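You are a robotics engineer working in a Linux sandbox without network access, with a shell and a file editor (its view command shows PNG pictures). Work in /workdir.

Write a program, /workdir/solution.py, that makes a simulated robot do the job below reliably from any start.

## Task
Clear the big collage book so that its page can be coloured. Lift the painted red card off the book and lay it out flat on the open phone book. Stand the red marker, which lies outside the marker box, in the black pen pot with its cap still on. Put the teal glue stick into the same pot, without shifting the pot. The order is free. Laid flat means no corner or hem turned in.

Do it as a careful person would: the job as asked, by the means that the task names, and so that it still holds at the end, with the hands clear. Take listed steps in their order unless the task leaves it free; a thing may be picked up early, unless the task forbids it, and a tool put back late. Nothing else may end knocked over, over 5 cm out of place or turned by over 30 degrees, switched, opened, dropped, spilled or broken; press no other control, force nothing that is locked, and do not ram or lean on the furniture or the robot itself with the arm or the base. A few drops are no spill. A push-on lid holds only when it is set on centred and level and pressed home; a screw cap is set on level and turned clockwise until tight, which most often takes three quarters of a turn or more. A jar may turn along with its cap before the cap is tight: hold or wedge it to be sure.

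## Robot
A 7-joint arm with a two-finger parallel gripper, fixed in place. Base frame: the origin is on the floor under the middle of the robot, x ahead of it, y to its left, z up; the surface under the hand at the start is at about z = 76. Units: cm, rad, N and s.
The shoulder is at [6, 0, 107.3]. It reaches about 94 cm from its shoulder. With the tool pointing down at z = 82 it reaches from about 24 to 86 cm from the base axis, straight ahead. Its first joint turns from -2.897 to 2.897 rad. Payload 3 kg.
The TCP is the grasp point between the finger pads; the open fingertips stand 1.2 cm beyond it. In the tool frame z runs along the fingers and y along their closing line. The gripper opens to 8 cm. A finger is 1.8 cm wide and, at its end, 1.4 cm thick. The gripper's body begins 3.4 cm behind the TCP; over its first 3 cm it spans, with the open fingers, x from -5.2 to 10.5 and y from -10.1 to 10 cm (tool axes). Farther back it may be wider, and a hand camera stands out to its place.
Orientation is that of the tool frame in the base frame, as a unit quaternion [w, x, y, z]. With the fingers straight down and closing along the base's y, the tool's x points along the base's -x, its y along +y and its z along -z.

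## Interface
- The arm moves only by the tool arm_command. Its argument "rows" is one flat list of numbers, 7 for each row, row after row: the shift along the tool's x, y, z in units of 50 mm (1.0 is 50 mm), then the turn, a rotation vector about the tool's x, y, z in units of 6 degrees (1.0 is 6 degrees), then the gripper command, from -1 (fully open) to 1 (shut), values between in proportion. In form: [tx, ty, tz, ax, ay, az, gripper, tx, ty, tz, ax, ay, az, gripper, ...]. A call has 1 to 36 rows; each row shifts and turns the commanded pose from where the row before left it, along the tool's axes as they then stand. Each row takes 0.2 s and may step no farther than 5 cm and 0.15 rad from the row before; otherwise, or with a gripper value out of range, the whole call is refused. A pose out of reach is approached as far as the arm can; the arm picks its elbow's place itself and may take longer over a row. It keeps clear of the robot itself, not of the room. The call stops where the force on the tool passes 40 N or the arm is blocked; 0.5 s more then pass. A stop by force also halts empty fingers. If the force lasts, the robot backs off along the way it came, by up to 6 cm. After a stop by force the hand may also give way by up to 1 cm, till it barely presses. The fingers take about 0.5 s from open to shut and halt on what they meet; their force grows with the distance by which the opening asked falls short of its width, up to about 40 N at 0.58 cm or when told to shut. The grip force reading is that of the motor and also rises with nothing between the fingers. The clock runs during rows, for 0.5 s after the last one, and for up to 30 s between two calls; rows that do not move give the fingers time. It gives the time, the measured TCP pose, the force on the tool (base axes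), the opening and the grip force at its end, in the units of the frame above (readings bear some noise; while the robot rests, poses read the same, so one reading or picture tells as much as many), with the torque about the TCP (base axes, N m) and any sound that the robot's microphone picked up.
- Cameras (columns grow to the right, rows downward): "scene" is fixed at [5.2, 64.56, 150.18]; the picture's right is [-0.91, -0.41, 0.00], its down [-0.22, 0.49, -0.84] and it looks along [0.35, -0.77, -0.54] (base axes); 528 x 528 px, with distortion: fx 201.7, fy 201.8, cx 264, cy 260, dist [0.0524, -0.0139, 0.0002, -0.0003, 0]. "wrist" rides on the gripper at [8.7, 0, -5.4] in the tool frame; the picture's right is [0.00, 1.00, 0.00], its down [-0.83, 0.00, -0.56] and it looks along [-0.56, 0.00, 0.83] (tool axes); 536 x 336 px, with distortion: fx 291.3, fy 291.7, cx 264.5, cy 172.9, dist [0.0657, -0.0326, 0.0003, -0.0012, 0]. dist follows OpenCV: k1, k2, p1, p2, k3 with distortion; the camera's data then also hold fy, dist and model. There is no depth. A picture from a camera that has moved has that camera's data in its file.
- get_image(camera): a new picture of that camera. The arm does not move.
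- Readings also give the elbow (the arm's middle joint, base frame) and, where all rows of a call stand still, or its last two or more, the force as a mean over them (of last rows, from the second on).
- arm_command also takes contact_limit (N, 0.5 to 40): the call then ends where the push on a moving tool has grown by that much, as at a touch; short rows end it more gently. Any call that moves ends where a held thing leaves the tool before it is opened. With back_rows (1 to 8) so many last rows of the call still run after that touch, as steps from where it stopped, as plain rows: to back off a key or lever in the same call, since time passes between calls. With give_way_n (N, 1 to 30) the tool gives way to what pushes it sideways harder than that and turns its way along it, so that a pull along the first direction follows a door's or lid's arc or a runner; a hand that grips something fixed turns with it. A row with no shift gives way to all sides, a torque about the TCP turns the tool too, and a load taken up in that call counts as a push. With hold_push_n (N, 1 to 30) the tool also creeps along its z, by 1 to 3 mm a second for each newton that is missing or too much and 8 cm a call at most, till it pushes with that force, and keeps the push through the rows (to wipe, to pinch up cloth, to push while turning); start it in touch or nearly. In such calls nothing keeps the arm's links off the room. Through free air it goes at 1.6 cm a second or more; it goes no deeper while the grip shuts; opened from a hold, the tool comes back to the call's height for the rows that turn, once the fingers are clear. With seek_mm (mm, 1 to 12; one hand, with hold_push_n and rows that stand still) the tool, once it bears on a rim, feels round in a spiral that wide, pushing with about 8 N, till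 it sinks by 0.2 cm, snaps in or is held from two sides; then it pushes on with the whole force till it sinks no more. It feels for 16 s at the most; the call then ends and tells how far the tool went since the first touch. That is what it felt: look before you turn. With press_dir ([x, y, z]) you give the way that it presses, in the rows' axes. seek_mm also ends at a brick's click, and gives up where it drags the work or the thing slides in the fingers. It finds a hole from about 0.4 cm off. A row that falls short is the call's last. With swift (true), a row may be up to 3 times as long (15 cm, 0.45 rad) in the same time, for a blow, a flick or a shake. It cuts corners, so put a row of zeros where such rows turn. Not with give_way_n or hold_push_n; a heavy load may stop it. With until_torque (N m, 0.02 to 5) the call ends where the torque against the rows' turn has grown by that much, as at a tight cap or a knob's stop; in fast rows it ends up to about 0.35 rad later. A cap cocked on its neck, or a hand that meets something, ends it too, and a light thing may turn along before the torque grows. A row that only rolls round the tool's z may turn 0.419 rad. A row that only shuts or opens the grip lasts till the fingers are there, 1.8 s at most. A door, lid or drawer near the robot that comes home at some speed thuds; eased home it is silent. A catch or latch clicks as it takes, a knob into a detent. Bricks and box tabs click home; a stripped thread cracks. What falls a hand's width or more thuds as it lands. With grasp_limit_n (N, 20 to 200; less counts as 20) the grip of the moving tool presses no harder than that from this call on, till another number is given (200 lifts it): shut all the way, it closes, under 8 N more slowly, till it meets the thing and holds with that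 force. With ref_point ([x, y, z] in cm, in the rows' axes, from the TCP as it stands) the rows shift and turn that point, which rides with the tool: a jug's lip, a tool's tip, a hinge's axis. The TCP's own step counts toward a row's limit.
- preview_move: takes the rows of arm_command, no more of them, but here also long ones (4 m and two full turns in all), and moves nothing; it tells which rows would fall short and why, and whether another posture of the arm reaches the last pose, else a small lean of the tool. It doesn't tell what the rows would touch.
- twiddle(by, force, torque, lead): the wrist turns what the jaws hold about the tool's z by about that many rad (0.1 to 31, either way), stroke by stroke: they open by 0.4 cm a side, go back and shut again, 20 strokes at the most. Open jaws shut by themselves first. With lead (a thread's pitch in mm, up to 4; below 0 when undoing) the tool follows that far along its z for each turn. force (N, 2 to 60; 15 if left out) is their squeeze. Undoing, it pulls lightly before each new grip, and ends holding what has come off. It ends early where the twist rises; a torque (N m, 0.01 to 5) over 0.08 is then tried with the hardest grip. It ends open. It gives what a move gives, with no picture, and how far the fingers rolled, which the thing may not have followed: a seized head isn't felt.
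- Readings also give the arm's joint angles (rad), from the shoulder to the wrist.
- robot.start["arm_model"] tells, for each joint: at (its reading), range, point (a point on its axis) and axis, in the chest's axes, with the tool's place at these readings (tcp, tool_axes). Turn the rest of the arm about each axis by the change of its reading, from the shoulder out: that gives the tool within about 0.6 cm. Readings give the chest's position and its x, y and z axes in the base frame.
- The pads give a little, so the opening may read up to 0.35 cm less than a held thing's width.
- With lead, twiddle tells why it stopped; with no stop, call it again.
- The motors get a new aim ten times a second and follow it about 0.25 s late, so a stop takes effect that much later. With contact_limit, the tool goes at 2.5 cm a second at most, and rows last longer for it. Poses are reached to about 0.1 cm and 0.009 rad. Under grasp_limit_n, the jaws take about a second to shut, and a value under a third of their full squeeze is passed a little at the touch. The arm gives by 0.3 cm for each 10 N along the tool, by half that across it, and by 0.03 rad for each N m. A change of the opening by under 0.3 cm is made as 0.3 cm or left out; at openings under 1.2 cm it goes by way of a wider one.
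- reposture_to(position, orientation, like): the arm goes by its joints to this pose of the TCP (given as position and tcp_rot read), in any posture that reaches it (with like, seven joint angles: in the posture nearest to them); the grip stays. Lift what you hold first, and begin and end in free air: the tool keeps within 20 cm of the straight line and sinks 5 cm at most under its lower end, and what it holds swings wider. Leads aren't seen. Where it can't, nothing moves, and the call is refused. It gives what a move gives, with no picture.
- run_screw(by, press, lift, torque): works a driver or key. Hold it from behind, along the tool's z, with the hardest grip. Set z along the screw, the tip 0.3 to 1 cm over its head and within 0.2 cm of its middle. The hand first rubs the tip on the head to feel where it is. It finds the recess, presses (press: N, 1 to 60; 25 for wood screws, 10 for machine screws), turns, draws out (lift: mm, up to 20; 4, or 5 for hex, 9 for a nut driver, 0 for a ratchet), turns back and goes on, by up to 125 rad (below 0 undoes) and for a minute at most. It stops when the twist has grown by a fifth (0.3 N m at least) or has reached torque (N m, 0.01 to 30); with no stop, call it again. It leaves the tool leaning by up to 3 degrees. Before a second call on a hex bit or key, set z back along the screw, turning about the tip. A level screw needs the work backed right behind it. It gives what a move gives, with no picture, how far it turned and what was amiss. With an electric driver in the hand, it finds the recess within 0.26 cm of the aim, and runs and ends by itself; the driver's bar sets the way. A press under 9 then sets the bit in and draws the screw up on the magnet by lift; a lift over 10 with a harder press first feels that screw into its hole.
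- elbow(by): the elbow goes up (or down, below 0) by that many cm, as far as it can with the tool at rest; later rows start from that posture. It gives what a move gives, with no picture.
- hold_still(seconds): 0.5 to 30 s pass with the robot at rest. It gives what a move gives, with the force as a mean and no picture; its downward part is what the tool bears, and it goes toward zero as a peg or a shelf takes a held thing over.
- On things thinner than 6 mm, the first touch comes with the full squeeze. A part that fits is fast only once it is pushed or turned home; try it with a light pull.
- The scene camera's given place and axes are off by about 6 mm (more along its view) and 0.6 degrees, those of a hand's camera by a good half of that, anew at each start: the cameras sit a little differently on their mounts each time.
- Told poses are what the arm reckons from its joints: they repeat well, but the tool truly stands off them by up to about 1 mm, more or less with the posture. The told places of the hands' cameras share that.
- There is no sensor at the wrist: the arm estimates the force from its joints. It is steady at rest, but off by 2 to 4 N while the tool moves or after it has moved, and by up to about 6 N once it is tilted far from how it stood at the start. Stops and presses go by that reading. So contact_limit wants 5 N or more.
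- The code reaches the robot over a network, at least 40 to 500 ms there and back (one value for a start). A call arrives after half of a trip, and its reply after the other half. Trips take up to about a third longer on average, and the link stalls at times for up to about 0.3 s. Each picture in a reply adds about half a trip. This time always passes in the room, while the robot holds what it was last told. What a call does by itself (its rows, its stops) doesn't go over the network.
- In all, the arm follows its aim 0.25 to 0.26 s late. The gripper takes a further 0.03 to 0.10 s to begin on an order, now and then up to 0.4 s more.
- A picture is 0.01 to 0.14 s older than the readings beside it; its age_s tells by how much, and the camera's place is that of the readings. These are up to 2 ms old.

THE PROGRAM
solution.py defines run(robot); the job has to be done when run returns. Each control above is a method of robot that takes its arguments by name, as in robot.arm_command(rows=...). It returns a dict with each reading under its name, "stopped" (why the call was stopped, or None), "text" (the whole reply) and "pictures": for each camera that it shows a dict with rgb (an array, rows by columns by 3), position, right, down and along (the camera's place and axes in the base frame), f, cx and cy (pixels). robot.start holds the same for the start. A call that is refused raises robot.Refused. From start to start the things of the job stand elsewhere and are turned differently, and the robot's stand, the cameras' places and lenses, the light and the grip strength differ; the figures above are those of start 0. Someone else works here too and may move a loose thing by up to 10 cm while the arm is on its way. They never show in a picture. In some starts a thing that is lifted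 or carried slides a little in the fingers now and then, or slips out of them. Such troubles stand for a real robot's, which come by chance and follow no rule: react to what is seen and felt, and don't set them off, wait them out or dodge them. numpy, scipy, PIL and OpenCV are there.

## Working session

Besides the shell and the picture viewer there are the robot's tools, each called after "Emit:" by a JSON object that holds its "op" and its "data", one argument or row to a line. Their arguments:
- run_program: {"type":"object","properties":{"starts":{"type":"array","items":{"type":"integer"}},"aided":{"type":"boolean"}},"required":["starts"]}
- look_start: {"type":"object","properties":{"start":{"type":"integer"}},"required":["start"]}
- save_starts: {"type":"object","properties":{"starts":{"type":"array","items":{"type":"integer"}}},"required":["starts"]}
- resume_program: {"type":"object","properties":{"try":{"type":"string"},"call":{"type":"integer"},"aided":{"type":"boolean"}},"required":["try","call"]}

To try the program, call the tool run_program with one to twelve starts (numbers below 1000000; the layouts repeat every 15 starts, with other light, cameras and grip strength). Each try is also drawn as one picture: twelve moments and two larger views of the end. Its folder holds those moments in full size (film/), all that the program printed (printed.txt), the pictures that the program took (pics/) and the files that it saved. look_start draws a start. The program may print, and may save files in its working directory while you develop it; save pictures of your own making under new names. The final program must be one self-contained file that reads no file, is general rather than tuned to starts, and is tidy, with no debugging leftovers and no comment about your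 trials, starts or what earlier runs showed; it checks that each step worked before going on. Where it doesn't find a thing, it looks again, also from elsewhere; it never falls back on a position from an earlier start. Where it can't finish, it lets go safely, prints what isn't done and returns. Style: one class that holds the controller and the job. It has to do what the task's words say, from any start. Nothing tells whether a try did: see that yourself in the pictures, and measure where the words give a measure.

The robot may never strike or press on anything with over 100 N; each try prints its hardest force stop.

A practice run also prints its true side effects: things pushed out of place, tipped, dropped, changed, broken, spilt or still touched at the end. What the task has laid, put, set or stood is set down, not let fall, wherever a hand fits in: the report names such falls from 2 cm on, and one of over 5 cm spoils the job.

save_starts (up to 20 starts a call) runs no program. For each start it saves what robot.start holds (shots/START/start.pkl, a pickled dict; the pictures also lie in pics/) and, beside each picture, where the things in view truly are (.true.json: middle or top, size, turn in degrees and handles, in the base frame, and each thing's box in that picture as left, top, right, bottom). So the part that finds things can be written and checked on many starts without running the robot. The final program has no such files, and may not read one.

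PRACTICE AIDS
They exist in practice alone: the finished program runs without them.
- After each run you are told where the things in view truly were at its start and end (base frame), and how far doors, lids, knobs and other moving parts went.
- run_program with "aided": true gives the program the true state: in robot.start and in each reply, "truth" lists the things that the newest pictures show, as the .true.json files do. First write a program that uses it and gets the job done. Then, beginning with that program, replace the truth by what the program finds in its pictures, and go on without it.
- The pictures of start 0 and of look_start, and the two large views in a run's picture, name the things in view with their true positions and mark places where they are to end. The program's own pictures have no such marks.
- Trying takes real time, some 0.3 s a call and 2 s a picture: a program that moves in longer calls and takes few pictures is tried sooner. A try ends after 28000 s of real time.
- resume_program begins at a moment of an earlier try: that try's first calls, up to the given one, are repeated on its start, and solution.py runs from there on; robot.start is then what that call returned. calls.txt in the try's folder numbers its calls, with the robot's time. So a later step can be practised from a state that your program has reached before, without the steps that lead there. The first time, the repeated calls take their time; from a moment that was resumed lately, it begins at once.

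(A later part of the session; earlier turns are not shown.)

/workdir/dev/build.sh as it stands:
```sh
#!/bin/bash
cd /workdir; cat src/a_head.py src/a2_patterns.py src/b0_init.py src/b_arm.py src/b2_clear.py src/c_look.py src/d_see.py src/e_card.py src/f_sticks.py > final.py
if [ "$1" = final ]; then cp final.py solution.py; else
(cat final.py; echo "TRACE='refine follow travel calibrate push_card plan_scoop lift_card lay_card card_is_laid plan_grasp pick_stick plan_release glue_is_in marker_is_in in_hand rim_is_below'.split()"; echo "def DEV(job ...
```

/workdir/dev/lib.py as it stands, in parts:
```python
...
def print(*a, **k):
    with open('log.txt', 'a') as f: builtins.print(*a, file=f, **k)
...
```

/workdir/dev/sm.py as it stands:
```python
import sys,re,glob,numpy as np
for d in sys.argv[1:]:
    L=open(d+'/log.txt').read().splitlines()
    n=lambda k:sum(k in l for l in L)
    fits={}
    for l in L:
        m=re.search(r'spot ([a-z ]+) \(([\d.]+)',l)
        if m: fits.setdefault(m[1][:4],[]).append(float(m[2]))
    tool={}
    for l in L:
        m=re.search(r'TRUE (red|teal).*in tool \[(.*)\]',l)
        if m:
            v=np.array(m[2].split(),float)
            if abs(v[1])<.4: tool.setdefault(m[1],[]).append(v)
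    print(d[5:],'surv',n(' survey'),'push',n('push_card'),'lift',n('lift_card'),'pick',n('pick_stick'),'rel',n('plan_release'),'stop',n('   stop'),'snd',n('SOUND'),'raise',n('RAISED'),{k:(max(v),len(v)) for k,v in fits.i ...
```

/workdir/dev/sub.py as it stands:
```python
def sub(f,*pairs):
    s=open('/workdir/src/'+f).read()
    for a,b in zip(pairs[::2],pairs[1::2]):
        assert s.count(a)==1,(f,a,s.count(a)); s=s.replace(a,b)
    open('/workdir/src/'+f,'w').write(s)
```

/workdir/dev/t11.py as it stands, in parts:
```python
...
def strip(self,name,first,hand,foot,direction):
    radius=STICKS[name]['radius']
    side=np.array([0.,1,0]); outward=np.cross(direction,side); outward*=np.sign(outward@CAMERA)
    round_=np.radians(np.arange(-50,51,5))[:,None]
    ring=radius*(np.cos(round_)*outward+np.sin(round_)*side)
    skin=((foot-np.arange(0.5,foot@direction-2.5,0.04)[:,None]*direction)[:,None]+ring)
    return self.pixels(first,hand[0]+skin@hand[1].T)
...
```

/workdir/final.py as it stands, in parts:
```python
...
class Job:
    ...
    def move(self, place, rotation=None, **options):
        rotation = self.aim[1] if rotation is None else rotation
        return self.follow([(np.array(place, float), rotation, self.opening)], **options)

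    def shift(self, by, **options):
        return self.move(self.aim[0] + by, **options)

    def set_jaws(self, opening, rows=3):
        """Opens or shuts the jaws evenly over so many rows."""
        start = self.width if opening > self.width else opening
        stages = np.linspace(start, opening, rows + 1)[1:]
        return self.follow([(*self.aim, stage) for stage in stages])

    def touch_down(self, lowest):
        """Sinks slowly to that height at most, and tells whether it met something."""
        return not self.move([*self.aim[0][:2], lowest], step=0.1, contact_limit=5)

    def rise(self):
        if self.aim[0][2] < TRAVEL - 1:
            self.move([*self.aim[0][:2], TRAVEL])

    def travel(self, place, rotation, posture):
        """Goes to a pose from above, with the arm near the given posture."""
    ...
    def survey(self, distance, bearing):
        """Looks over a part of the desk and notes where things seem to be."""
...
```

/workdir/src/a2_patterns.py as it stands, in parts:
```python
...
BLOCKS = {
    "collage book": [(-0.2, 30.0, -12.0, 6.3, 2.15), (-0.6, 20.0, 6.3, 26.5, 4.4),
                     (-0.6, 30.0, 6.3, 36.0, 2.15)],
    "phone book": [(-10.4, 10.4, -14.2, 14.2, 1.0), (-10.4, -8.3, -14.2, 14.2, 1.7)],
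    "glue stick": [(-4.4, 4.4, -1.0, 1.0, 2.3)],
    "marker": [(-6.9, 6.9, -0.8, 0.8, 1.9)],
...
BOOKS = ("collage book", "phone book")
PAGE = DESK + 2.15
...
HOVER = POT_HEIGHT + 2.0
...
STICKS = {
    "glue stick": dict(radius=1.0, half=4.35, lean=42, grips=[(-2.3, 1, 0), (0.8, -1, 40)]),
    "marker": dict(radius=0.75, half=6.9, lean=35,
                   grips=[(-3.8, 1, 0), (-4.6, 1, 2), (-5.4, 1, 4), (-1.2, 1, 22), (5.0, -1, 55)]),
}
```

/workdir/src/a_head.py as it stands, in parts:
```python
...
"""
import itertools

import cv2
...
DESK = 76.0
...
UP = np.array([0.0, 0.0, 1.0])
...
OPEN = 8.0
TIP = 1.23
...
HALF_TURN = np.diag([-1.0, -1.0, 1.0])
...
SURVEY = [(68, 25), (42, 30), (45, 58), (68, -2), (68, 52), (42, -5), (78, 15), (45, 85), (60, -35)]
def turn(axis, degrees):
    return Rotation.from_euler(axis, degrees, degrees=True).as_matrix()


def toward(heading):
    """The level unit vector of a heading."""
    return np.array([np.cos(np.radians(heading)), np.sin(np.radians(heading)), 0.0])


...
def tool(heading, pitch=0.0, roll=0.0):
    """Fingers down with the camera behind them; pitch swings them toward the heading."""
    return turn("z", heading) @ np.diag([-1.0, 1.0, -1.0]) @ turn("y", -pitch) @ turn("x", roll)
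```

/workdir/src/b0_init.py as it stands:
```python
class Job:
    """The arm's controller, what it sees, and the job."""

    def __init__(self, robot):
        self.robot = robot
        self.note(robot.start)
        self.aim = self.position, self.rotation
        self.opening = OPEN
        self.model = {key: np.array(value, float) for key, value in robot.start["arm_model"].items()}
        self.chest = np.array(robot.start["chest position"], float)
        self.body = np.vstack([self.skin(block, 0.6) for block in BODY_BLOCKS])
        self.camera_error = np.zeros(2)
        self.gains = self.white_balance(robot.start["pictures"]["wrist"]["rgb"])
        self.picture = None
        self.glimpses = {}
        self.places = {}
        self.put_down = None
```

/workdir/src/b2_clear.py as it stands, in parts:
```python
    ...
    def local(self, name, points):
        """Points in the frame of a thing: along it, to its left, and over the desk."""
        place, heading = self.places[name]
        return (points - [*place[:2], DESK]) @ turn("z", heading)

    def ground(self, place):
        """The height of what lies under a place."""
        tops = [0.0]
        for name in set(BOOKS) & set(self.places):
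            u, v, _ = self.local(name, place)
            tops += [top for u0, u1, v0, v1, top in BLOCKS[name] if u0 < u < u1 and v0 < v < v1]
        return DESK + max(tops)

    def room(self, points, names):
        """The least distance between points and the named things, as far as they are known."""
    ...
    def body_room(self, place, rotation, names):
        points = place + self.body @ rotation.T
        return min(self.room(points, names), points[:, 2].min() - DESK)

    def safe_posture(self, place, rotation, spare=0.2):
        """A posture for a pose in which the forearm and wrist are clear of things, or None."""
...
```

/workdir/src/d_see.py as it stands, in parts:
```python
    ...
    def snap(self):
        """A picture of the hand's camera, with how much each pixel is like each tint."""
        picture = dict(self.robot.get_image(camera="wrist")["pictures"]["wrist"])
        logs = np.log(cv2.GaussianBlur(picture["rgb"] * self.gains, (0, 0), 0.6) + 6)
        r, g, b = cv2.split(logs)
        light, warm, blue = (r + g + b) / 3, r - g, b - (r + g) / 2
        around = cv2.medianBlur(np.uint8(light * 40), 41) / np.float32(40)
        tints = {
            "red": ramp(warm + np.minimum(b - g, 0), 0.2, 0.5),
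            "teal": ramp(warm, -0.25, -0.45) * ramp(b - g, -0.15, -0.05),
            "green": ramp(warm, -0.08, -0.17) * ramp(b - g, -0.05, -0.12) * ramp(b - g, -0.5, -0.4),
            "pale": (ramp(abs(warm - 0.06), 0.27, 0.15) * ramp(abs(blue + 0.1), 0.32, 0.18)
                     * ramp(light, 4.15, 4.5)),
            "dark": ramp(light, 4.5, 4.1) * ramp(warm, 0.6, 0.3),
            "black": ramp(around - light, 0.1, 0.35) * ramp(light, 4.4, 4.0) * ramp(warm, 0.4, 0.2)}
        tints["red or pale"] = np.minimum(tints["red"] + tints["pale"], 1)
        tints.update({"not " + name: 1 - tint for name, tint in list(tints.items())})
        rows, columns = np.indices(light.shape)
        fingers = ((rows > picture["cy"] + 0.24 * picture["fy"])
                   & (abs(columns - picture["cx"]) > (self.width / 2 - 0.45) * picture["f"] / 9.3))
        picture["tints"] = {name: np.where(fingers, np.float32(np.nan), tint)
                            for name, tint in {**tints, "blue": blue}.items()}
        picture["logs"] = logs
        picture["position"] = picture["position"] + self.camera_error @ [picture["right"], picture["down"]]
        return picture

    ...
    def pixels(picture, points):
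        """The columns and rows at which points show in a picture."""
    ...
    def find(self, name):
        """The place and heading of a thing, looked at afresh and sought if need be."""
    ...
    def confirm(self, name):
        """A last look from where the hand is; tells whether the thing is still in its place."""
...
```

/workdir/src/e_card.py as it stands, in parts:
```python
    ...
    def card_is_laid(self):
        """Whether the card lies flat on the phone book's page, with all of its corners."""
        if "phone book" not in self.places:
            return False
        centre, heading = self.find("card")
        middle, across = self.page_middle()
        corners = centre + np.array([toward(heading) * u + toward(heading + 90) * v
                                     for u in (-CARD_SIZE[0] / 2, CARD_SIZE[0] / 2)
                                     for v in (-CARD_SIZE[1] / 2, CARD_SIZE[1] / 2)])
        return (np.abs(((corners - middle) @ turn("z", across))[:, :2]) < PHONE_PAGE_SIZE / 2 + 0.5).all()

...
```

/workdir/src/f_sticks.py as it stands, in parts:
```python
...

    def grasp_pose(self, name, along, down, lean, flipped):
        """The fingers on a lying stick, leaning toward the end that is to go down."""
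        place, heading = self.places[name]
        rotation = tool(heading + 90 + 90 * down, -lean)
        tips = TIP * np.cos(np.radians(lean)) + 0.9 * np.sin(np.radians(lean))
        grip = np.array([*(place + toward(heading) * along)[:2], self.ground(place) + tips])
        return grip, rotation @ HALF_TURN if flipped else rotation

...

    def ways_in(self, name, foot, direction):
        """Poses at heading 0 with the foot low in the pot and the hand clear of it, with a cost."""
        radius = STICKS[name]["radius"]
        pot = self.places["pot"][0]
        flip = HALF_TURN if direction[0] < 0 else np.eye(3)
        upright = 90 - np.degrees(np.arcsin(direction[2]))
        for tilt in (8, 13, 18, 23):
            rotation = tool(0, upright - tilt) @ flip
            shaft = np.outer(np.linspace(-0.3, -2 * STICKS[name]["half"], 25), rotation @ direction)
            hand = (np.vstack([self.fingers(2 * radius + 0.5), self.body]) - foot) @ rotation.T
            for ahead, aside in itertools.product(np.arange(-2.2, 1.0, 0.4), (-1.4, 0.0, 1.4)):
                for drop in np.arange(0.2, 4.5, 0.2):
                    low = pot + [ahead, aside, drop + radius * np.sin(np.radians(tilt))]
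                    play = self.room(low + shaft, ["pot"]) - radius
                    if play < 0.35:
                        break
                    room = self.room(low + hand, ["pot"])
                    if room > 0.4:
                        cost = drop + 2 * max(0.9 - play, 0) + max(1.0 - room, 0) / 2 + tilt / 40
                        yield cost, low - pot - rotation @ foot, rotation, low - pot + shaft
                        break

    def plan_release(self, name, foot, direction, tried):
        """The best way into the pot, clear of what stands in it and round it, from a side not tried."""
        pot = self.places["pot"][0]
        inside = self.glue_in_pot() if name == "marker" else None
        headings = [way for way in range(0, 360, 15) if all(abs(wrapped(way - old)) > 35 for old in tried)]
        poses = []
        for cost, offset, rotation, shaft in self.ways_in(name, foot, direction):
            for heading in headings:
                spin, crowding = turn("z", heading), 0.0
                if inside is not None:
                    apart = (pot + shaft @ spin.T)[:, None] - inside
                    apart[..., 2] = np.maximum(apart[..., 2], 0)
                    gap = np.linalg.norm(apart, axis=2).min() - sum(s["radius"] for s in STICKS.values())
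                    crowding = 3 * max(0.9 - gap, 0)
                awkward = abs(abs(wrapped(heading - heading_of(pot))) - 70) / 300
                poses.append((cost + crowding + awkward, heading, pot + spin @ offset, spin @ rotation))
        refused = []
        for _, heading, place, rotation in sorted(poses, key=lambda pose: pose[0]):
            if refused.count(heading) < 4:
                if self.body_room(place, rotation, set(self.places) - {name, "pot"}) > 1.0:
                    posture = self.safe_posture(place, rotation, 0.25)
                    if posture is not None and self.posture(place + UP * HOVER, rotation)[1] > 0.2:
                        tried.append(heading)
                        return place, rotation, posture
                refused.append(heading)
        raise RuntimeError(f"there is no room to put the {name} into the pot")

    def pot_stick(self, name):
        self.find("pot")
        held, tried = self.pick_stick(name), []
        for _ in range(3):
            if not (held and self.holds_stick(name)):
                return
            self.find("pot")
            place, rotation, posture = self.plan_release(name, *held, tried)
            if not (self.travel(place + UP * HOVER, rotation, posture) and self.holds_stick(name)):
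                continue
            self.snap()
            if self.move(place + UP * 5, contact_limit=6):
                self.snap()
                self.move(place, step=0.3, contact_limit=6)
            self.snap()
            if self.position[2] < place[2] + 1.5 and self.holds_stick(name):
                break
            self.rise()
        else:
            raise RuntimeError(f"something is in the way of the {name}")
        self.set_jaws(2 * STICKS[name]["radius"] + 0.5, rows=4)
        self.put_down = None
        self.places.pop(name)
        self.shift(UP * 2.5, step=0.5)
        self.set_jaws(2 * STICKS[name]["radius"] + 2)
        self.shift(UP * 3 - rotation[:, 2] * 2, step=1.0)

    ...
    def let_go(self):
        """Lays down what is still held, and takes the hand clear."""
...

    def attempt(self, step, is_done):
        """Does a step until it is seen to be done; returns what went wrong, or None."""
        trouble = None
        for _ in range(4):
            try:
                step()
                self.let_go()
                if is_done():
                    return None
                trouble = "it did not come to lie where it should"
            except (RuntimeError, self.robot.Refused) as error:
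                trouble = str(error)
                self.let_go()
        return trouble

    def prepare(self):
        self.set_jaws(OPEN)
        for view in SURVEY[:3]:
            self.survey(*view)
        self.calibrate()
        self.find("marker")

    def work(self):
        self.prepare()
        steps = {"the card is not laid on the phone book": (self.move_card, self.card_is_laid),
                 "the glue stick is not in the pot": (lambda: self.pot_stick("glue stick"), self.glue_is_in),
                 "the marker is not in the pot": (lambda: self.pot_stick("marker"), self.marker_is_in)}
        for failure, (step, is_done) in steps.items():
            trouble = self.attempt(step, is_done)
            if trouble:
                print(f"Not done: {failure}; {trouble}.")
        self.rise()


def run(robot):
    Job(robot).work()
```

```bash
cd /workdir; cp -r src dev/src_023; python3 - <<'E'
exec(open('dev/sub.py').read())
s=open('src/f_sticks.py').read()
a=s.index('    def grasp_pose'); b=s.index('    def ways_in')
s=s[:a]+'''    def grasp_pose(self, name, along, down, lean):
        """The fingers on a lying stick, leaning toward the end that is to go down."""
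        place, heading = self.places[name]
        tips = TIP * np.cos(np.radians(lean)) + 0.9 * np.sin(np.radians(lean))
        grip = np.array([*(place + toward(heading) * along)[:2], self.ground(place) + tips])
        return grip, tool(heading + 90 + 90 * down, -lean)

    def plan_grasp(self, name):
        """The grasp with the most lean that has room, as the lean is what stands the stick up."""
        stick = STICKS[name]
        choices = []
        for (along, down, shunned), lean in itertools.product(stick["grips"],
                                                              range(stick["lean"], -1, -2)):
            place, rotation = self.grasp_pose(name, along, down, lean)
            to_books = self.body_room(place, rotation, set(self.places) - {name, "pot"})
            to_pot = self.room(place + self.body @ rotation.T, ["pot"])
            if to_books < 0.15 or to_pot < 0.4:
                continue
            cost = shunned - lean + 30 * (max(0.5 - to_books, 0) + max(0.9 - to_pot, 0))
            for play in (2.2, 1.3):
                opening = 2 * stick["radius"] + play
                fingers = place + self.fingers(opening + 0.3) @ rotation.T
                propped = max((self.ground(fingers) - fingers[:, 2]).max() - 0.2, 0)
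                if self.room(fingers, ["pot"]) > 0.3:
                    choices.append((cost + 60 * propped - 4 * play, opening, along, down, lean))
        for _, opening, *grasp in sorted(choices):
            posture = self.safe_posture(*self.grasp_pose(name, *grasp), 0.12)
            if posture is not None:
                return grasp, opening, posture
        raise RuntimeError(f"there is no room to take the {name}")

    def holds_stick(self, name):
        return abs(self.width - 2 * STICKS[name]["radius"] + 0.1) < 0.4

    def pick_stick(self, name):
        """Takes a stick; returns a picture of it in the hand, its foot and its direction there."""
        stick = STICKS[name]
        self.find(name)
        grasp, opening, posture = self.plan_grasp(name)
        place, rotation = self.grasp_pose(name, *grasp)
        self.set_jaws(opening)
        if not self.travel(place + UP * 7, rotation, posture):
            raise RuntimeError(f"the {name} is out of reach")
        if not self.confirm(name):
            raise RuntimeError(f"the {name} has been moved")
        place, rotation = self.grasp_pose(name, *grasp)
        self.move(place + UP * 6, rotation)
        if not self.move(place + UP * 1.2, contact_limit=8):
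            raise RuntimeError(f"the fingers met something beside the {name}")
        self.touch_down(place[2] - 0.6)
        self.move(self.position + UP * 0.15, rotation)
        self.set_jaws(0)
        if not self.holds_stick(name):
            raise RuntimeError(f"the fingers missed the {name}")
        self.put_down = self.position, rotation, posture
        centre, heading = self.places[name]
        direction = toward(heading) * grasp[1]
        height = self.ground(centre) + stick["radius"] + min(self.position[2] - place[2], 0.3)
        foot = np.array([*centre[:2], height]) + direction * stick["half"] - self.position
        taken = self.snap(), rotation.T @ foot * [1, 0, 1], rotation.T @ direction
        self.shift(UP * 4, step=1.0)
        self.rise()
        return taken

    @staticmethod
    def front(name, foot, direction):
        """Points on the side of a held stick that faces the camera."""
        side = np.array([0.0, 1.0, 0.0])
        angles = np.radians(np.arange(-50, 51, 12.5))[:, None]
        ring = np.cos(angles) * np.cross(side, direction) + np.sin(angles) * side
        axis = foot - np.arange(0.5, foot @ direction - 0.3, 0.07)[:, None] * direction
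        return (axis[:, None] + ring * STICKS[name]["radius"]).reshape(-1, 3)

    def print_at(self, picture, points, blur, depth):
        """The detail that a picture shows at rows of points in the tool frame, NaN where unseen."""
        detail = (cv2.GaussianBlur(picture["logs"], (0, 0), blur)
                  - cv2.GaussianBlur(picture["logs"], (0, 0), blur, sigmaY=depth))
        place, rotation = picture["hand"]
        columns, rows = self.pixels(picture, place + points @ rotation.T)
        return cv2.remap(detail, columns, rows, cv2.INTER_LINEAR, borderValue=(np.nan,) * 3)

    def in_hand(self, name, picture, first, foot, direction):
        """The held stick's foot and direction, by where its print has gone since it was taken."""
        if not self.holds_stick(name):
            raise RuntimeError(f"the {name} slipped out of the fingers")
        points = self.front(name, foot, direction)
        points = points[np.isfinite(self.print_at(first, points[None], 1, 2)[0, :, 0])]
        best = np.zeros(3)
        for blur, spans in ((4.0, [(-25, 70, 39), (-2, 2, 27), (-0.6, 0.6, 5)]),
                            (1.5, [(-4, 4, 9), (-0.2, 0.2, 11), (-0.3, 0.3, 9)])):
            slips = best + list(itertools.product(*(np.linspace(*span) for span in spans)))
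            pivots = turn("y", -slips[:, :1])
            shifts = slips[:, 1:] @ [direction, np.cross([0, 1, 0], direction)]
            then = self.print_at(first, points[None], blur, 14).ravel()
            now = self.print_at(picture, (points + shifts[:, None]) @ pivots.transpose(0, 2, 1), blur, 14)
            now = np.nan_to_num(now).reshape(len(slips), -1)
            fits = now @ then / (np.linalg.norm(now, axis=1) * np.linalg.norm(then) + 1e-6)
            index = np.argmax(fits - 0.15 * slips[:, 2] ** 2)
            best = slips[index]
        if fits[index] < 0.4:
            raise RuntimeError(f"the {name} has twisted in the fingers")
        return pivots[index] @ (foot + shifts[index]), pivots[index] @ direction

    def behind_mesh(self, name, before, foot, direction):
        """Whether the pot's wire mesh has come in front of the held stick since a picture."""
        points = self.front(name, foot, direction)
        points = points[None, points @ direction > 2.5]
        then, now = (self.print_at(picture, points, 1.5, 6).mean(2) for picture in (before, self.snap()))
        then, now = then[np.isfinite(then + now)], now[np.isfinite(then + now)]
        return np.median(np.abs(now - then * (then @ now) / (then @ then))) > 0.045

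'''+s[b:]
a=s.index('    def pot_stick'); b=s.index('        self.set_jaws(2 * STICKS[name]["radius"] + 0.5, rows=4)')
s=s[:a]+'''    def enter_pot(self, name, taken, tried):
        """Lowers the held stick into the pot and tells whether it is in there."""
        self.find("pot")
        foot, direction = self.in_hand(name, self.picture, *taken)
        heading, place, rotation, posture = self.plan_release(name, foot, direction, tried)
        if self.travel(place + UP * HOVER, rotation, posture):
            picture = self.snap()
            if np.linalg.norm(self.in_hand(name, picture, *taken)[0] - foot) > 0.9:
                return False
            if self.move(place + UP * 5, contact_limit=6):
                self.move(place, step=0.3, contact_limit=6)
            if not self.holds_stick(name):
                return True
            if self.position[2] < place[2] + 1.5 and self.behind_mesh(name, picture, foot, direction):
                return True
        tried.append(heading)
        self.rise()
        return False

    def pot_stick(self, name):
        self.find("pot")
        taken, tried = self.pick_stick(name), []
        if not any(self.enter_pot(name, taken, tried) for _ in range(5)):
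            raise RuntimeError(f"something is in the way of the {name}")
'''+s[b:]
open('src/f_sticks.py','w').write(s)
sub('f_sticks.py',
'''        flip = HALF_TURN if direction[0] < 0 else np.eye(3)
        upright = 90 - np.degrees(np.arcsin(direction[2]))
''','''        upright = np.degrees(np.arctan2(direction[0], direction[2]))
''','tool(0, upright - tilt) @ flip','tool(0, upright - tilt)',
'''                        tried.append(heading)
                        return place, rotation, posture''','''                        return heading, place, rotation, posture''',
'''        self.shift(UP * 3 - rotation[:, 2] * 2, step=1.0)''','''        self.shift(UP * 3 - self.rotation[:, 2] * 2, step=1.0)''',
'''        for _ in range(4):
            try:
                step()
                self.let_go()
                if is_done():
                    return None
                trouble = "it did not come to lie where it should"
            except (RuntimeError, self.robot.Refused) as error:
                trouble = str(error)
                self.let_go()
        return trouble
''','''        for _ in range(6):
            try:
                step()
                trouble = "it did not come to lie where it should"
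            except (RuntimeError, self.robot.Refused) as error:
                trouble = str(error)
            self.let_go()
            with contextlib.suppress(RuntimeError):
                if is_done():
                    return None
        return trouble
''')
sub('a_head.py','import itertools\n','import contextlib\nimport itertools\n')
sub('d_see.py','''        picture["logs"] = logs
''','''        picture["logs"], picture["hand"] = logs, (self.position, self.rotation)
''')
sub('b2_clear.py','''    def ground(self, place):
        """The height of what lies under a place."""
        tops = [0.0]
        for name in set(BOOKS) & set(self.places):
            u, v, _ = self.local(name, place)
            tops += [top for u0, u1, v0, v1, top in BLOCKS[name] if u0 < u < u1 and v0 < v < v1]
        return DESK + max(tops)
''','''    def ground(self, points):
        """The height of what lies under a point, or under each of many."""
        height = 0.0 * points[..., 0]
        for name in set(BOOKS) & set(self.places):
            u, v, _ = self.local(name, points).T
            for u0, u1, v0, v1, top in BLOCKS[name]:
                height = np.maximum(height, top * ((u0 < u) & (u < u1) & (v0 < v) & (v < v1)))
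        return DESK + height
''')
E
sed -i 's/glue_is_in marker_is_in in_hand rim_is_below/glue_is_in marker_is_in in_hand behind_mesh enter_pot/' dev/build.sh; cat dev/plan_test.py
```

```text
import sys,pickle,time,numpy as np
sys.path.insert(0,'/workdir'); from final import *
np.set_printoptions(precision=2,suppress=True,linewidth=170)
class R: start=pickle.load(open('/workdir/shots/0/start.pkl','rb'))
POTS=[(32.3,12.5),(36.4,29.1),(27.3,40),(31.1,18.4),(28.1,29.7),(36.9,39.6),(35.4,17.7),(38.2,45.7),(41.1,17.2),(41.1,26.5),(35.3,18.2),(39.7,47.5),(45.8,15.8),(30.3,19.2),(39.7,27.4)]
def scene(k):
    j=Job(R); o=np.array([*{0:(5,-15),2:(0,-5),3:(0,-5),4:(0,10),12:(5,-5),14:(0,5)}.get(k,(0,0)),0])
    j.places={n:(np.array(p)+o,h) for n,(p,h) in {'card':([54.9,35,78.2],90),'collage book':([51.4,38.8,78.15],1),'phone book':([65.1,15.55,77],-90),'glue stick':([83.6,23.9,77.3],63),'marker':([42.3,55,76.9],180)}.items()}
    j.places['pot']=np.array([*POTS[k],76.4]),0; return j
if __name__=='__main__':
  for k in range(15):
    j=scene(k); t=time.time(); s=f'{k} scoop {np.array(j.plan_scoop()[-1][:3])}'
    for n in STICKS:
        g,q=j.plan_grasp(n); p,Rm=j.grasp_pose(n,*g); c,h=j.places[n]; d=toward(h)*g[1]
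        foot=Rm.T@(np.array([*c[:2],p[2]-1.5+STICKS[n]['radius']])+d*STICKS[n]['half']-p); d=Rm.T@d
        P,Q,q2=j.plan_release(n,foot,d,[]); F=P+Q@foot-j.places['pot'][0]
        s+=f' | {g} z {P[2]:.1f} foot {F} tilt {np.degrees(np.arccos(-(Q@d)[2])):.0f} head {heading_of(Q[:,2]):.0f}'
        j.places.pop(n); j.glue_in_pot=lambda F=F:np.linspace(j.places['pot'][0]+[*F[:2],.8],j.places['pot'][0]+[*F[:2],8],15)
    print(s.replace('np.float64',''),round(time.time()-t,1))
```

```bash
cd /workdir; python3 - <<'E'
s=open('dev/plan_test.py').read()
s=s.replace("g,q=j.plan_grasp(n)","g,op,q=j.plan_grasp(n)").replace("P,Q,q2=j.plan_release(n,foot,d,[])","pv=turn('y',-float(sys.argv[1])); foot=pv@foot; d=pv@d; hd,P,Q,q2=j.plan_release(n,foot,d,[])").replace("| {g} z","| {g} {op} z").replace("for k in range(15):","for k in map(int,sys.argv[2:]):")
open('dev/plan_test.py','w').write(s)
E
dev/build.sh; (python3 dev/plan_test.py 0 $(seq 0 14) & for p in 28 50 75; do python3 dev/plan_test.py $p 2 11 12 > dev/o$p.txt & done; wait; cat dev/o28.txt dev/o50.txt dev/o75.txt) 2>&1 | sed 's/  */ /g' | cut -c1-220
```

```text
0 scoop [-0. 0. 0.] | [-2.3, 1, 42] 3.3 z 86.0 foot [ 0.87 -0.5 3.02] tilt 13 head 150 | [-3.8, 1, 11] 3.7 z 87.6 foot [-0.99 1.71 0.5 ] tilt 8 head -105 3.4
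1 scoop [4. 0. 0.] | [-2.3, 1, 42] 3.3 z 86.0 foot [ 0.26 -0.97 3.02] tilt 13 head 105 | [-3.8, 1, 11] 3.7 z 87.6 foot [0.99 1.71 0.5 ] tilt 8 head -165 1.7
2 scoop [-0. 0. 0.] | [-2.3, 1, 42] 3.3 z 86.0 foot [ 0.5 -0.87 3.02] tilt 13 head 120 | [-3.8, 1, 11] 3.7 z 87.6 foot [0.51 1.91 0.5 ] tilt 8 head -150 1.0
3 scoop [-0. 0. 0.] | [-2.3, 1, 42] 3.3 z 86.0 foot [ 0.87 -0.5 3.02] tilt 13 head 150 | [-3.8, 1, 11] 3.7 z 87.6 foot [-0.99 1.71 0.5 ] tilt 8 head -105 1.6
4 scoop [-0. 0. 0.] | [-2.3, 1, 42] 3.3 z 86.0 foot [ 0.5 -0.87 3.02] tilt 13 head 120 | [-3.8, 1, 11] 3.7 z 87.6 foot [0.51 1.91 0.5 ] tilt 8 head -150 1.0
5 scoop [-5.5 0. 1. ] | [-2.3, 1, 42] 3.3 z 86.0 foot [ 0.5 -0.87 3.02] tilt 13 head 120 | [-3.8, 1, 11] 3.7 z 87.6 foot [0. 1.98 0.5 ] tilt 8 head -135 1.1
6 scoop [-0. 0. 0.] | [-2.3, 1, 42] 3.3 z 86.0 foot [ 0.5 -0.87 3.02] tilt 13 head 120 | [-3.8, 1, 11] 3.7 z 87.6 foot [0. 1.98 0.5 ] tilt 8 head -135 1.0
7 scoop [-0. 0. 1.] | [-2.3, 1, 42] 3.3 z 86.0 foot [ 0.5 -0.87 3.02] tilt 13 head 120 | [-3.8, 1, 11] 3.7 z 87.6 foot [0.18 1.51 0.5 ] tilt 8 head 150 1.4
8 scoop [-0. 0. 0.] | [-2.3, 1, 42] 3.3 z 86.0 foot [ 0. -1. 3.02] tilt 13 head 90 | [-3.8, 1, 11] 3.7 z 87.6 foot [1.4 1.4 0.5] tilt 8 head 180 0.9
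9 scoop [2. 0. 0.] | [-2.3, 1, 42] 3.3 z 86.0 foot [ 0.26 -0.97 3.02] tilt 13 head 105 | [-3.8, 1, 11] 3.7 z 87.6 foot [0. 1.98 0.5 ] tilt 8 head -135 1.1
10 scoop [-0. 0. 0.] | [-2.3, 1, 42] 3.3 z 86.0 foot [ 0.5 -0.87 3.02] tilt 13 head 120 | [-3.8, 1, 11] 3.7 z 87.6 foot [0. 1.98 0.5 ] tilt 8 head -135 1.0
11 scoop [-0. 0. 1.] | [-2.3, 1, 42] 3.3 z 86.0 foot [ 0.5 -0.87 3.02] tilt 13 head 120 | [-3.8, 1, 15] 3.7 z 87.6 foot [-1.3 0.56 0.5 ] tilt 8 head 75 1.3
12 scoop [-0. 0. 0.] | [-2.3, 1, 42] 3.3 z 86.0 foot [ 0. -1. 3.02] tilt 13 head 90 | [-3.8, 1, 11] 3.7 z 87.6 foot [1.4 1.4 0.5] tilt 8 head 180 1.0
13 scoop [-0. 0. 0.] | [-2.3, 1, 42] 3.3 z 86.0 foot [ 0.87 -0.5 3.02] tilt 13 head 150 | [-3.8, 1, 11] 3.7 z 87.6 foot [-0.99 1.71 0.5 ] tilt 8 head -105 1.4
14 scoop [-0. 0. 0.] | [-2.3, 1, 42] 3.3 z 86.0 foot [ 0.26 -0.97 3.02] tilt 13 head 105 | [-3.8, 1, 11] 3.7 z 87.6 foot [0.99 1.71 0.5 ] tilt 8 head -165 1.1
2 scoop [-0. 0. 0.] | [-2.3, 1, 42] 3.3 z 85.4 foot [-0.19 0.05 2.34] tilt 8 head -15 | [-3.8, 1, 11] 3.7 z 87.8 foot [ 1.71 -0.99 0.7 ] tilt 8 head 105 1.5
11 scoop [-0. 0. 1.] | [-2.3, 1, 42] 3.3 z 85.4 foot [ 0.1 -0.17 2.34] tilt 8 head 120 | [-3.8, 1, 15] 3.7 z 87.8 foot [0.51 1.91 0.7 ] tilt 8 head -150 2.1
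12 scoop [-0. 0. 0.] | [-2.3, 1, 42] 3.3 z 85.4 foot [ 0. -0.2 2.34] tilt 8 head 90 | [-3.8, 1, 11] 3.7 z 87.8 foot [1.4 1.4 0.7] tilt 8 head 180 1.6
2 scoop [-0. 0. 0.] | [-2.3, 1, 42] 3.3 z 85.4 foot [-0.58 0.16 2.34] tilt 8 head 165 | [-3.8, 1, 11] 3.7 z 87.8 foot [ 1.71 -0.99 0.7 ] tilt 8 head 105 1.6
11 scoop [-0. 0. 1.] | [-2.3, 1, 42] 3.3 z 85.4 foot [ 0.3 -0.52 2.34] tilt 8 head -60 | [-3.8, 1, 15] 3.7 z 87.8 foot [-1.71 0.99 0.7 ] tilt 8 head 15 1.4
12 scoop [-0. 0. 0.] | [-2.3, 1, 42] 3.3 z 85.4 foot [ 0. -0.6 2.34] tilt 8 head -90 | [-3.8, 1, 11] 3.7 z 87.8 foot [-0.51 1.91 0.7 ] tilt 8 head -30 1.6
2 scoop [-0. 0. 0.] | [-2.3, 1, 42] 3.3 z 86.0 foot [-0.58 0.16 2.94] tilt 8 head 165 | [-3.8, 1, 11] 3.7 z 87.6 foot [ 1.4 -1.4 0.5] tilt 8 head -90 1.5
11 scoop [-0. 0. 1.] | [-2.3, 1, 42] 3.3 z 86.0 foot [ 0.3 -0.52 2.94] tilt 8 head -60 | [-3.8, 1, 15] 3.7 z 87.6 foot [-1.71 0.99 0.5 ] tilt 8 head -165 1.4
12 scoop [-0. 0. 0.] | [-2.3, 1, 42] 3.3 z 86.0 foot [ 0. -0.6 2.94] tilt 8 head -90 | [-3.8, 1, 11] 3.7 z 87.6 foot [-0.99 1.71 0.5 ] tilt 8 head 165 1.6
```

```bash
cd /workdir; python3 - <<'E'
exec(open('dev/sub.py').read())
s=open('src/f_sticks.py').read()
a=s.index('    def attempt'); b=s.index('def run(robot)')
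s=s[:a]+'''    def attempt(self, step, is_done):
        """Does a step until it is seen to be done; returns what went wrong, or None."""
        trouble = None
        for _ in range(6):
            try:
                step()
                trouble = "it did not come to lie where it should"
            except (RuntimeError, self.robot.Refused) as error:
                trouble = str(error)
            self.let_go()
            if self.is_seen(is_done):
                return None
        return trouble

    def is_seen(self, check):
        try:
            return check()
        except (RuntimeError, self.robot.Refused):
            return False

    def prepare(self):
        """Looks round, so that the things near the books are known before the hand goes down."""
        self.set_jaws(OPEN)
        for view in SURVEY[:3]:
            self.survey(*view)
        self.is_seen(self.calibrate)
        self.is_seen(lambda: self.find("marker"))

    def work(self):
        self.prepare()
        card = self.attempt(self.move_card, self.card_is_laid)
        glue = self.attempt(lambda: self.pot_stick("glue stick"), self.glue_is_in)
        marker = self.attempt(lambda: self.pot_stick("marker"), self.marker_is_in)
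        if not card and not self.is_seen(self.card_is_laid):
            card = self.attempt(self.move_card, self.card_is_laid)
        self.rise()
        for trouble, failure in ((card, "the card is not laid out on the phone book"),
                                 (glue, "the glue stick is not in the pot"),
                                 (marker, "the marker is not in the pot")):
            if trouble:
                print(f"Not done: {failure}; {trouble}.")


'''+s[b:]
open('src/f_sticks.py','w').write(s)
sub('a_head.py','import contextlib\n','')
sub('e_card.py','''            self.find("card")
        for _ in range(3):''','''            self.find("card")
        if self.ground(self.places["card"][0]) < PAGE:
            raise RuntimeError("it lies where no finger gets under it")
        for _ in range(3):''')
E
dev/build.sh; python3 - <<'E'
s=open('/workdir/dev/sm.py').read()
a=s.index("    tool={}")
s=s[:a]+'''    hand=[]
    for l in L:
        m=re.search(r'pick_stick .*-> \\(pic \\[(.*?)\\]',l)
        if m: f0=np.array(m[1].split(),float); hand.append([])
        m=re.search(r'in_hand .*-> \\(\\[(.*?)\\]',l)
        if m: hand[-1].append(round(float(np.linalg.norm(np.array(m[1].split(),float)-f0)),1))
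    print(d[5:],'surv',n(' survey'),'push',n('push_card'),'lift',n('lift_card'),'pick',n('pick_stick'),'enter',n('enter_pot'),'stop',n('   stop'),'snd',n('SOUND'),'raise',n('RAISED'),'slide',hand,open(d+'/printed.txt').read().strip())
'''
open('/workdir/dev/sm.py','w').write(s)
E
```

```text
(no output)
```

Emit:
{"op": "run_program", "data": {
  "starts": [70,66,74,75,76,77,78,79,80,81,82,83]
}}

```text
start 70: the program ran to its end; ended at 244 s after 142 calls; force stops 0; side effects: none; picture: runs/024_start70/film.png
truly, at the start (base frame, cm): painted red card middle [65.0, 38.2, 78.2], its own corners [[57.8, 48.1, 78.1], [58.0, 28.1, 78.1], [72.2, 28.3, 78.1], [72.0, 48.3, 78.1]], 100% lying open; open phone book top [65.1, 14.6, 77.0], turned -90.0 degrees; red marker middle [41.9, 55.0, 76.9], turned -87.0 degrees; teal glue stick middle [83.6, 23.8, 77.3], turned 153.0 degrees; pen pot middle [35.3, 18.2, 80.9], turned 5.0 degrees; striped paper tape middle [59.5, 2.3, 76.7], turned -90.0 degrees; top page of the phone book middle [65.1, 14.6, 77.0], its own corners [[51.4, 24.1, 77.0], [51.1, 5.4, 77.0], [78.8, 5.1, 77.0], [79.1, 23.7, 77.0]], 100% lying open; torn snippet of cream paper middle [66.9, 7.6, 77.0], its own corners [[66.2, 8.4, 77.0], [66.0, 7.3, 77.0], [67.6, 6.9, 77.0], [67.9, 8.0, 77.0]], 100% lying open; old phone book middle [65.5, 15.5, 77.0], turned -90.0 degrees
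truly, at the end (base frame, cm): painted red card middle [64.9, 14.1, 77.1], its own corners [[75.0, 21.0, 77.0], [55.0, 21.4, 77.0], [54.7, 7.2, 77.0], [74.7, 6.9, 77.0]], 100% lying open; open phone book top [65.1, 14.6, 77.0], turned -90.0 degrees; red marker middle [34.5, 20.2, 82.9], turned -142.0 degrees; pot top [35.3, 18.2, 76.4], turned 5.0 degrees; teal glue stick middle [35.3, 18.1, 80.9], turned 109.0 degrees; pen pot middle [35.3, 18.2, 80.9], turned 5.0 degrees; top page of the phone book middle [65.1, 14.6, 77.0], its own corners [[51.4, 24.1, 77.0], [51.1, 5.4, 77.0], [78.8, 5.1, 77.0], [79.1, 23.7, 77.0]], 100% lying open; old phone book middle [65.5, 15.5, 77.0], turned -90.0 degrees; cap of the red marker middle [34.5, 20.2, 88.0], turned -142.0 degrees; striped paper tape middle [59.5, 2.3, 76.7], turned -90.0 degrees; quilt page of the glue book middle [65.6, 38.7, 78.1], turned to -0.0 degrees (shut 0.0, open 180.0); second page of the glue book middle [65.6, 38.7, 78.0], turned to -0.0 degrees (shut 0.0, open 180.0); third page of the glue book middle [65.6, 38.7, 77.9], turned to -0.0 degrees (shut 0.0, open 180.0); green cutting mat middle [69.8, 35.0, 76.1], turned -90.0 degrees; big glue book middle [66.3, 38.7, 77.1], turned -90.0 degrees; tuck flap of the marker box middle [61.0, 46.2, 78.8], turned to 94.0 degrees (shut 0.0, open 90.0)
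truly, parts that move: quilt page of the glue book turns from 0 (shut) to 180 (open) degrees: -0 at the start, -0 to -0 on the way, -0 at the end; second page of the glue book turns from 0 (shut) to 180 (open) degrees: -0 at the start, -0 to -0 on the way, -0 at the end; third page of the glue book turns from 0 (shut) to 180 (open) degrees: -0 at the start, -0 to -0 on the way, -0 at the end; tuck flap of the marker box turns from 0 (shut) to 90 (open) degrees: 94 at the start, 94 to 94 on the way, 94 at the end; lid of the marker box turns from 0 (shut) to 180 (open) degrees: 74 at the start, 74 to 74.1 on the way, 74.1 at the end; knob of the teal glue stick turns from 0 (shut) to 720 (open) degrees: 180 at the start, 180 to 180.2 on the way, 180.2 at the end; knob of the plum glue stick turns from 0 (shut) to 720 (open) degrees: 180 at the start, 180 to 180 on the way, 180 at the end

start 66: the program ran to its end; ended at 255 s after 142 calls; force stops 0; side effects: none; picture: runs/024_start66/film.png
truly, at the start (base frame, cm): painted red card middle [65.0, 38.2, 78.2], its own corners [[57.9, 48.1, 78.1], [58.0, 28.1, 78.1], [72.2, 28.3, 78.1], [72.0, 48.2, 78.1]], 100% lying open; open phone book top [65.1, 14.6, 77.0], turned -90.0 degrees; red marker middle [42.0, 55.0, 76.9], turned -87.0 degrees; pot top [35.4, 17.7, 76.4], turned 119.0 degrees; teal glue stick middle [83.6, 23.8, 77.3], turned 153.0 degrees; pen pot middle [35.4, 17.7, 80.9], turned 119.0 degrees; cap of the green marker middle [52.6, 50.9, 79.0], turned -179.0 degrees; cap of the blue marker middle [54.4, 51.0, 79.0], turned 0.0 degrees; cap of the red marker middle [47.1, 55.0, 77.1], turned -87.0 degrees; cap of the orange marker middle [56.2, 51.0, 79.0], turned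 1.0 degrees; green marker middle [52.5, 56.0, 78.9], turned -179.0 degrees; cap of the purple marker middle [58.2, 51.0, 79.0], turned -179.0 degrees; blue marker middle [54.3, 56.1, 79.0], turned 0.0 degrees; tuck flap of the marker box middle [61.0, 46.2, 78.8], turned to 94.0 degrees (shut 0.0, open 90.0); cap of the brown marker middle [60.0, 51.1, 79.0], turned 0.0 degrees; orange marker middle [56.1, 56.1, 78.9], turned 1.0 degrees
truly, at the end (base frame, cm): painted red card middle [65.1, 14.0, 77.1], its own corners [[75.2, 21.0, 77.0], [55.2, 21.2, 77.0], [55.0, 7.1, 77.0], [75.0, 6.8, 77.0]], 100% lying open; open phone book top [65.1, 14.6, 77.0], turned -90.0 degrees; red marker middle [34.4, 19.0, 82.9], turned -128.0 degrees; pot top [35.4, 17.7, 76.4], turned 119.0 degrees; teal glue stick middle [36.2, 17.0, 80.9], turned 125.0 degrees; pen pot middle [35.4, 17.7, 80.9], turned 119.0 degrees; top page of the phone book middle [65.1, 14.6, 77.0], its own corners [[51.4, 24.0, 77.0], [51.1, 5.4, 77.0], [78.8, 5.1, 77.0], [79.1, 23.7, 77.0]], 100% lying open; old phone book middle [65.5, 15.5, 77.0], turned -90.0 degrees; cap of the red marker middle [34.4, 19.0, 88.0], turned -128.0 degrees; striped paper tape middle [59.5, 2.3, 76.7], turned -90.0 degrees; quilt page of the glue book middle [65.6, 38.6, 78.1], turned to -0.0 degrees (shut 0.0, open 180.0); second page of the glue book middle [65.6, 38.6, 78.0], turned to -0.0 degrees (shut 0.0, open 180.0); third page of the glue book middle [65.6, 38.6, 77.9], turned to -0.0 degrees (shut 0.0, open 180.0); green cutting mat middle [69.8, 35.0, 76.1], turned -90.0 degrees; big glue book middle [66.3, 38.7, 77.1], turned -90.0 degrees; blue paper tape middle [76.0, -2.0, 76.7], turned -90.0 degrees
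truly, parts that move: tuck flap of the marker box turns from 0 (shut) to 90 (open) degrees: 94 at the start, 94 to 94 on the way, 94 at the end; quilt page of the glue book turns from 0 (shut) to 180 (open) degrees: -0 at the start, -0 to -0 on the way, -0 at the end; second page of the glue book turns from 0 (shut) to 180 (open) degrees: -0 at the start, -0 to -0 on the way, -0 at the end; third page of the glue book turns from 0 (shut) to 180 (open) degrees: -0 at the start, -0 to -0 on the way, -0 at the end; lid of the marker box turns from 0 (shut) to 180 (open) degrees: 74 at the start, 74 to 74.1 on the way, 74.1 at the end; front half of the glue book turns from 180 (shut) to 0 (open) degrees: -0 at the start, -0 to -0 on the way, -0 at the end; knob of the teal glue stick turns from 0 (shut) to 720 (open) degrees: 180 at the start, 180 to 180.1 on the way, 180.1 at the end; knob of the plum glue stick turns from 0 (shut) to 720 (open) degrees: 180 at the start, 180 to 180 on the way, 180 at the end

start 74: the program ran to its end; ended at 261 s after 138 calls; force stops 0; side effects: none; picture: runs/024_start74/film.png
truly, at the start (base frame, cm): painted red card middle [65.0, 43.2, 78.2], its own corners [[57.9, 53.1, 78.1], [58.0, 33.1, 78.1], [72.2, 33.3, 78.1], [72.0, 53.2, 78.1]], 100% lying open; open phone book top [65.1, 19.6, 77.0], turned -90.0 degrees; red marker middle [42.0, 60.0, 76.9], turned -87.0 degrees; pot top [39.7, 27.4, 76.4], turned -144.0 degrees; teal glue stick middle [83.6, 28.8, 77.3], turned 153.0 degrees; pen pot middle [39.7, 27.4, 80.9], turned -144.0 degrees; cap of the green marker middle [52.6, 55.9, 79.0], turned -179.0 degrees; cap of the blue marker middle [54.4, 56.0, 79.0], turned 0.0 degrees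; cap of the orange marker middle [56.2, 56.0, 79.0], turned 1.0 degrees; old phone book middle [65.5, 20.5, 77.0], turned -90.0 degrees; tuck flap of the marker box middle [61.1, 51.2, 78.8], turned to 94.0 degrees (shut 0.0, open 90.0); top page of the phone book middle [65.1, 19.6, 77.0], its own corners [[51.4, 29.0, 77.0], [51.1, 10.4, 77.0], [78.8, 10.1, 77.0], [79.1, 28.7, 77.0]], 100% lying open
truly, at the end (base frame, cm): painted red card middle [64.8, 19.4, 77.1], its own corners [[74.9, 26.3, 77.0], [54.9, 26.6, 77.0], [54.8, 12.4, 77.0], [74.8, 12.1, 77.0]], 100% lying open; open phone book top [65.1, 19.6, 77.0], turned -90.0 degrees; red marker middle [41.9, 27.3, 82.9], turned 113.0 degrees; teal glue stick middle [39.3, 28.1, 80.8], turned 92.0 degrees; pen pot middle [39.7, 27.4, 80.9], turned -144.0 degrees; cap of the red marker middle [41.9, 27.3, 88.0], turned 113.0 degrees; top page of the phone book middle [65.1, 19.6, 77.0], its own corners [[51.4, 29.0, 77.0], [51.1, 10.4, 77.0], [78.8, 10.1, 77.0], [79.1, 28.7, 77.0]], 100% lying open; old phone book middle [65.5, 20.5, 77.0], turned -90.0 degrees; torn snippet of cream paper middle [66.9, 12.6, 77.0], its own corners [[66.2, 13.4, 77.0], [66.0, 12.3, 77.0], [67.6, 11.9, 77.0], [67.9, 13.0, 77.0]], 100% lying open; knob of the teal glue stick middle [38.8, 29.7, 84.2], turned to 180.0 degrees (shut 0.0, open 720.0); striped paper tape middle [59.5, 7.3, 76.7], turned -90.0 degrees; quilt page of the glue book middle [65.6, 43.6, 78.1], turned to -0.0 degrees (shut 0.0, open 180.0); second page of the glue book middle [65.6, 43.6, 78.0], turned to -0.0 degrees (shut 0.0, open 180.0); third page of the glue book middle [65.6, 43.6, 77.9], turned to -0.0 degrees (shut 0.0, open 180.0); green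 cutting mat middle [69.8, 40.0, 76.1], turned -90.0 degrees; big glue book middle [66.2, 43.7, 77.1], turned -90.0 degrees
truly, parts that move: tuck flap of the marker box turns from 0 (shut) to 90 (open) degrees: 94 at the start, 94 to 94 on the way, 94 at the end; quilt page of the glue book turns from 0 (shut) to 180 (open) degrees: -0 at the start, -0 to -0 on the way, -0 at the end; second page of the glue book turns from 0 (shut) to 180 (open) degrees: -0 at the start, -0 to -0 on the way, -0 at the end; third page of the glue book turns from 0 (shut) to 180 (open) degrees: -0 at the start, -0 to -0 on the way, -0 at the end; lid of the marker box turns from 0 (shut) to 180 (open) degrees: 74 at the start, 74 to 74.1 on the way, 74.1 at the end; knob of the teal glue stick turns from 0 (shut) to 720 (open) degrees: 180 at the start, 180 to 180 on the way, 180 at the end; knob of the plum glue stick turns from 0 (shut) to 720 (open) degrees: 180 at the start, 180 to 180 on the way, 180 at the end

start 75: the program ran to its end; ended at 274 s after 140 calls; force stops 0; side effects: none; picture: runs/024_start75/film.png
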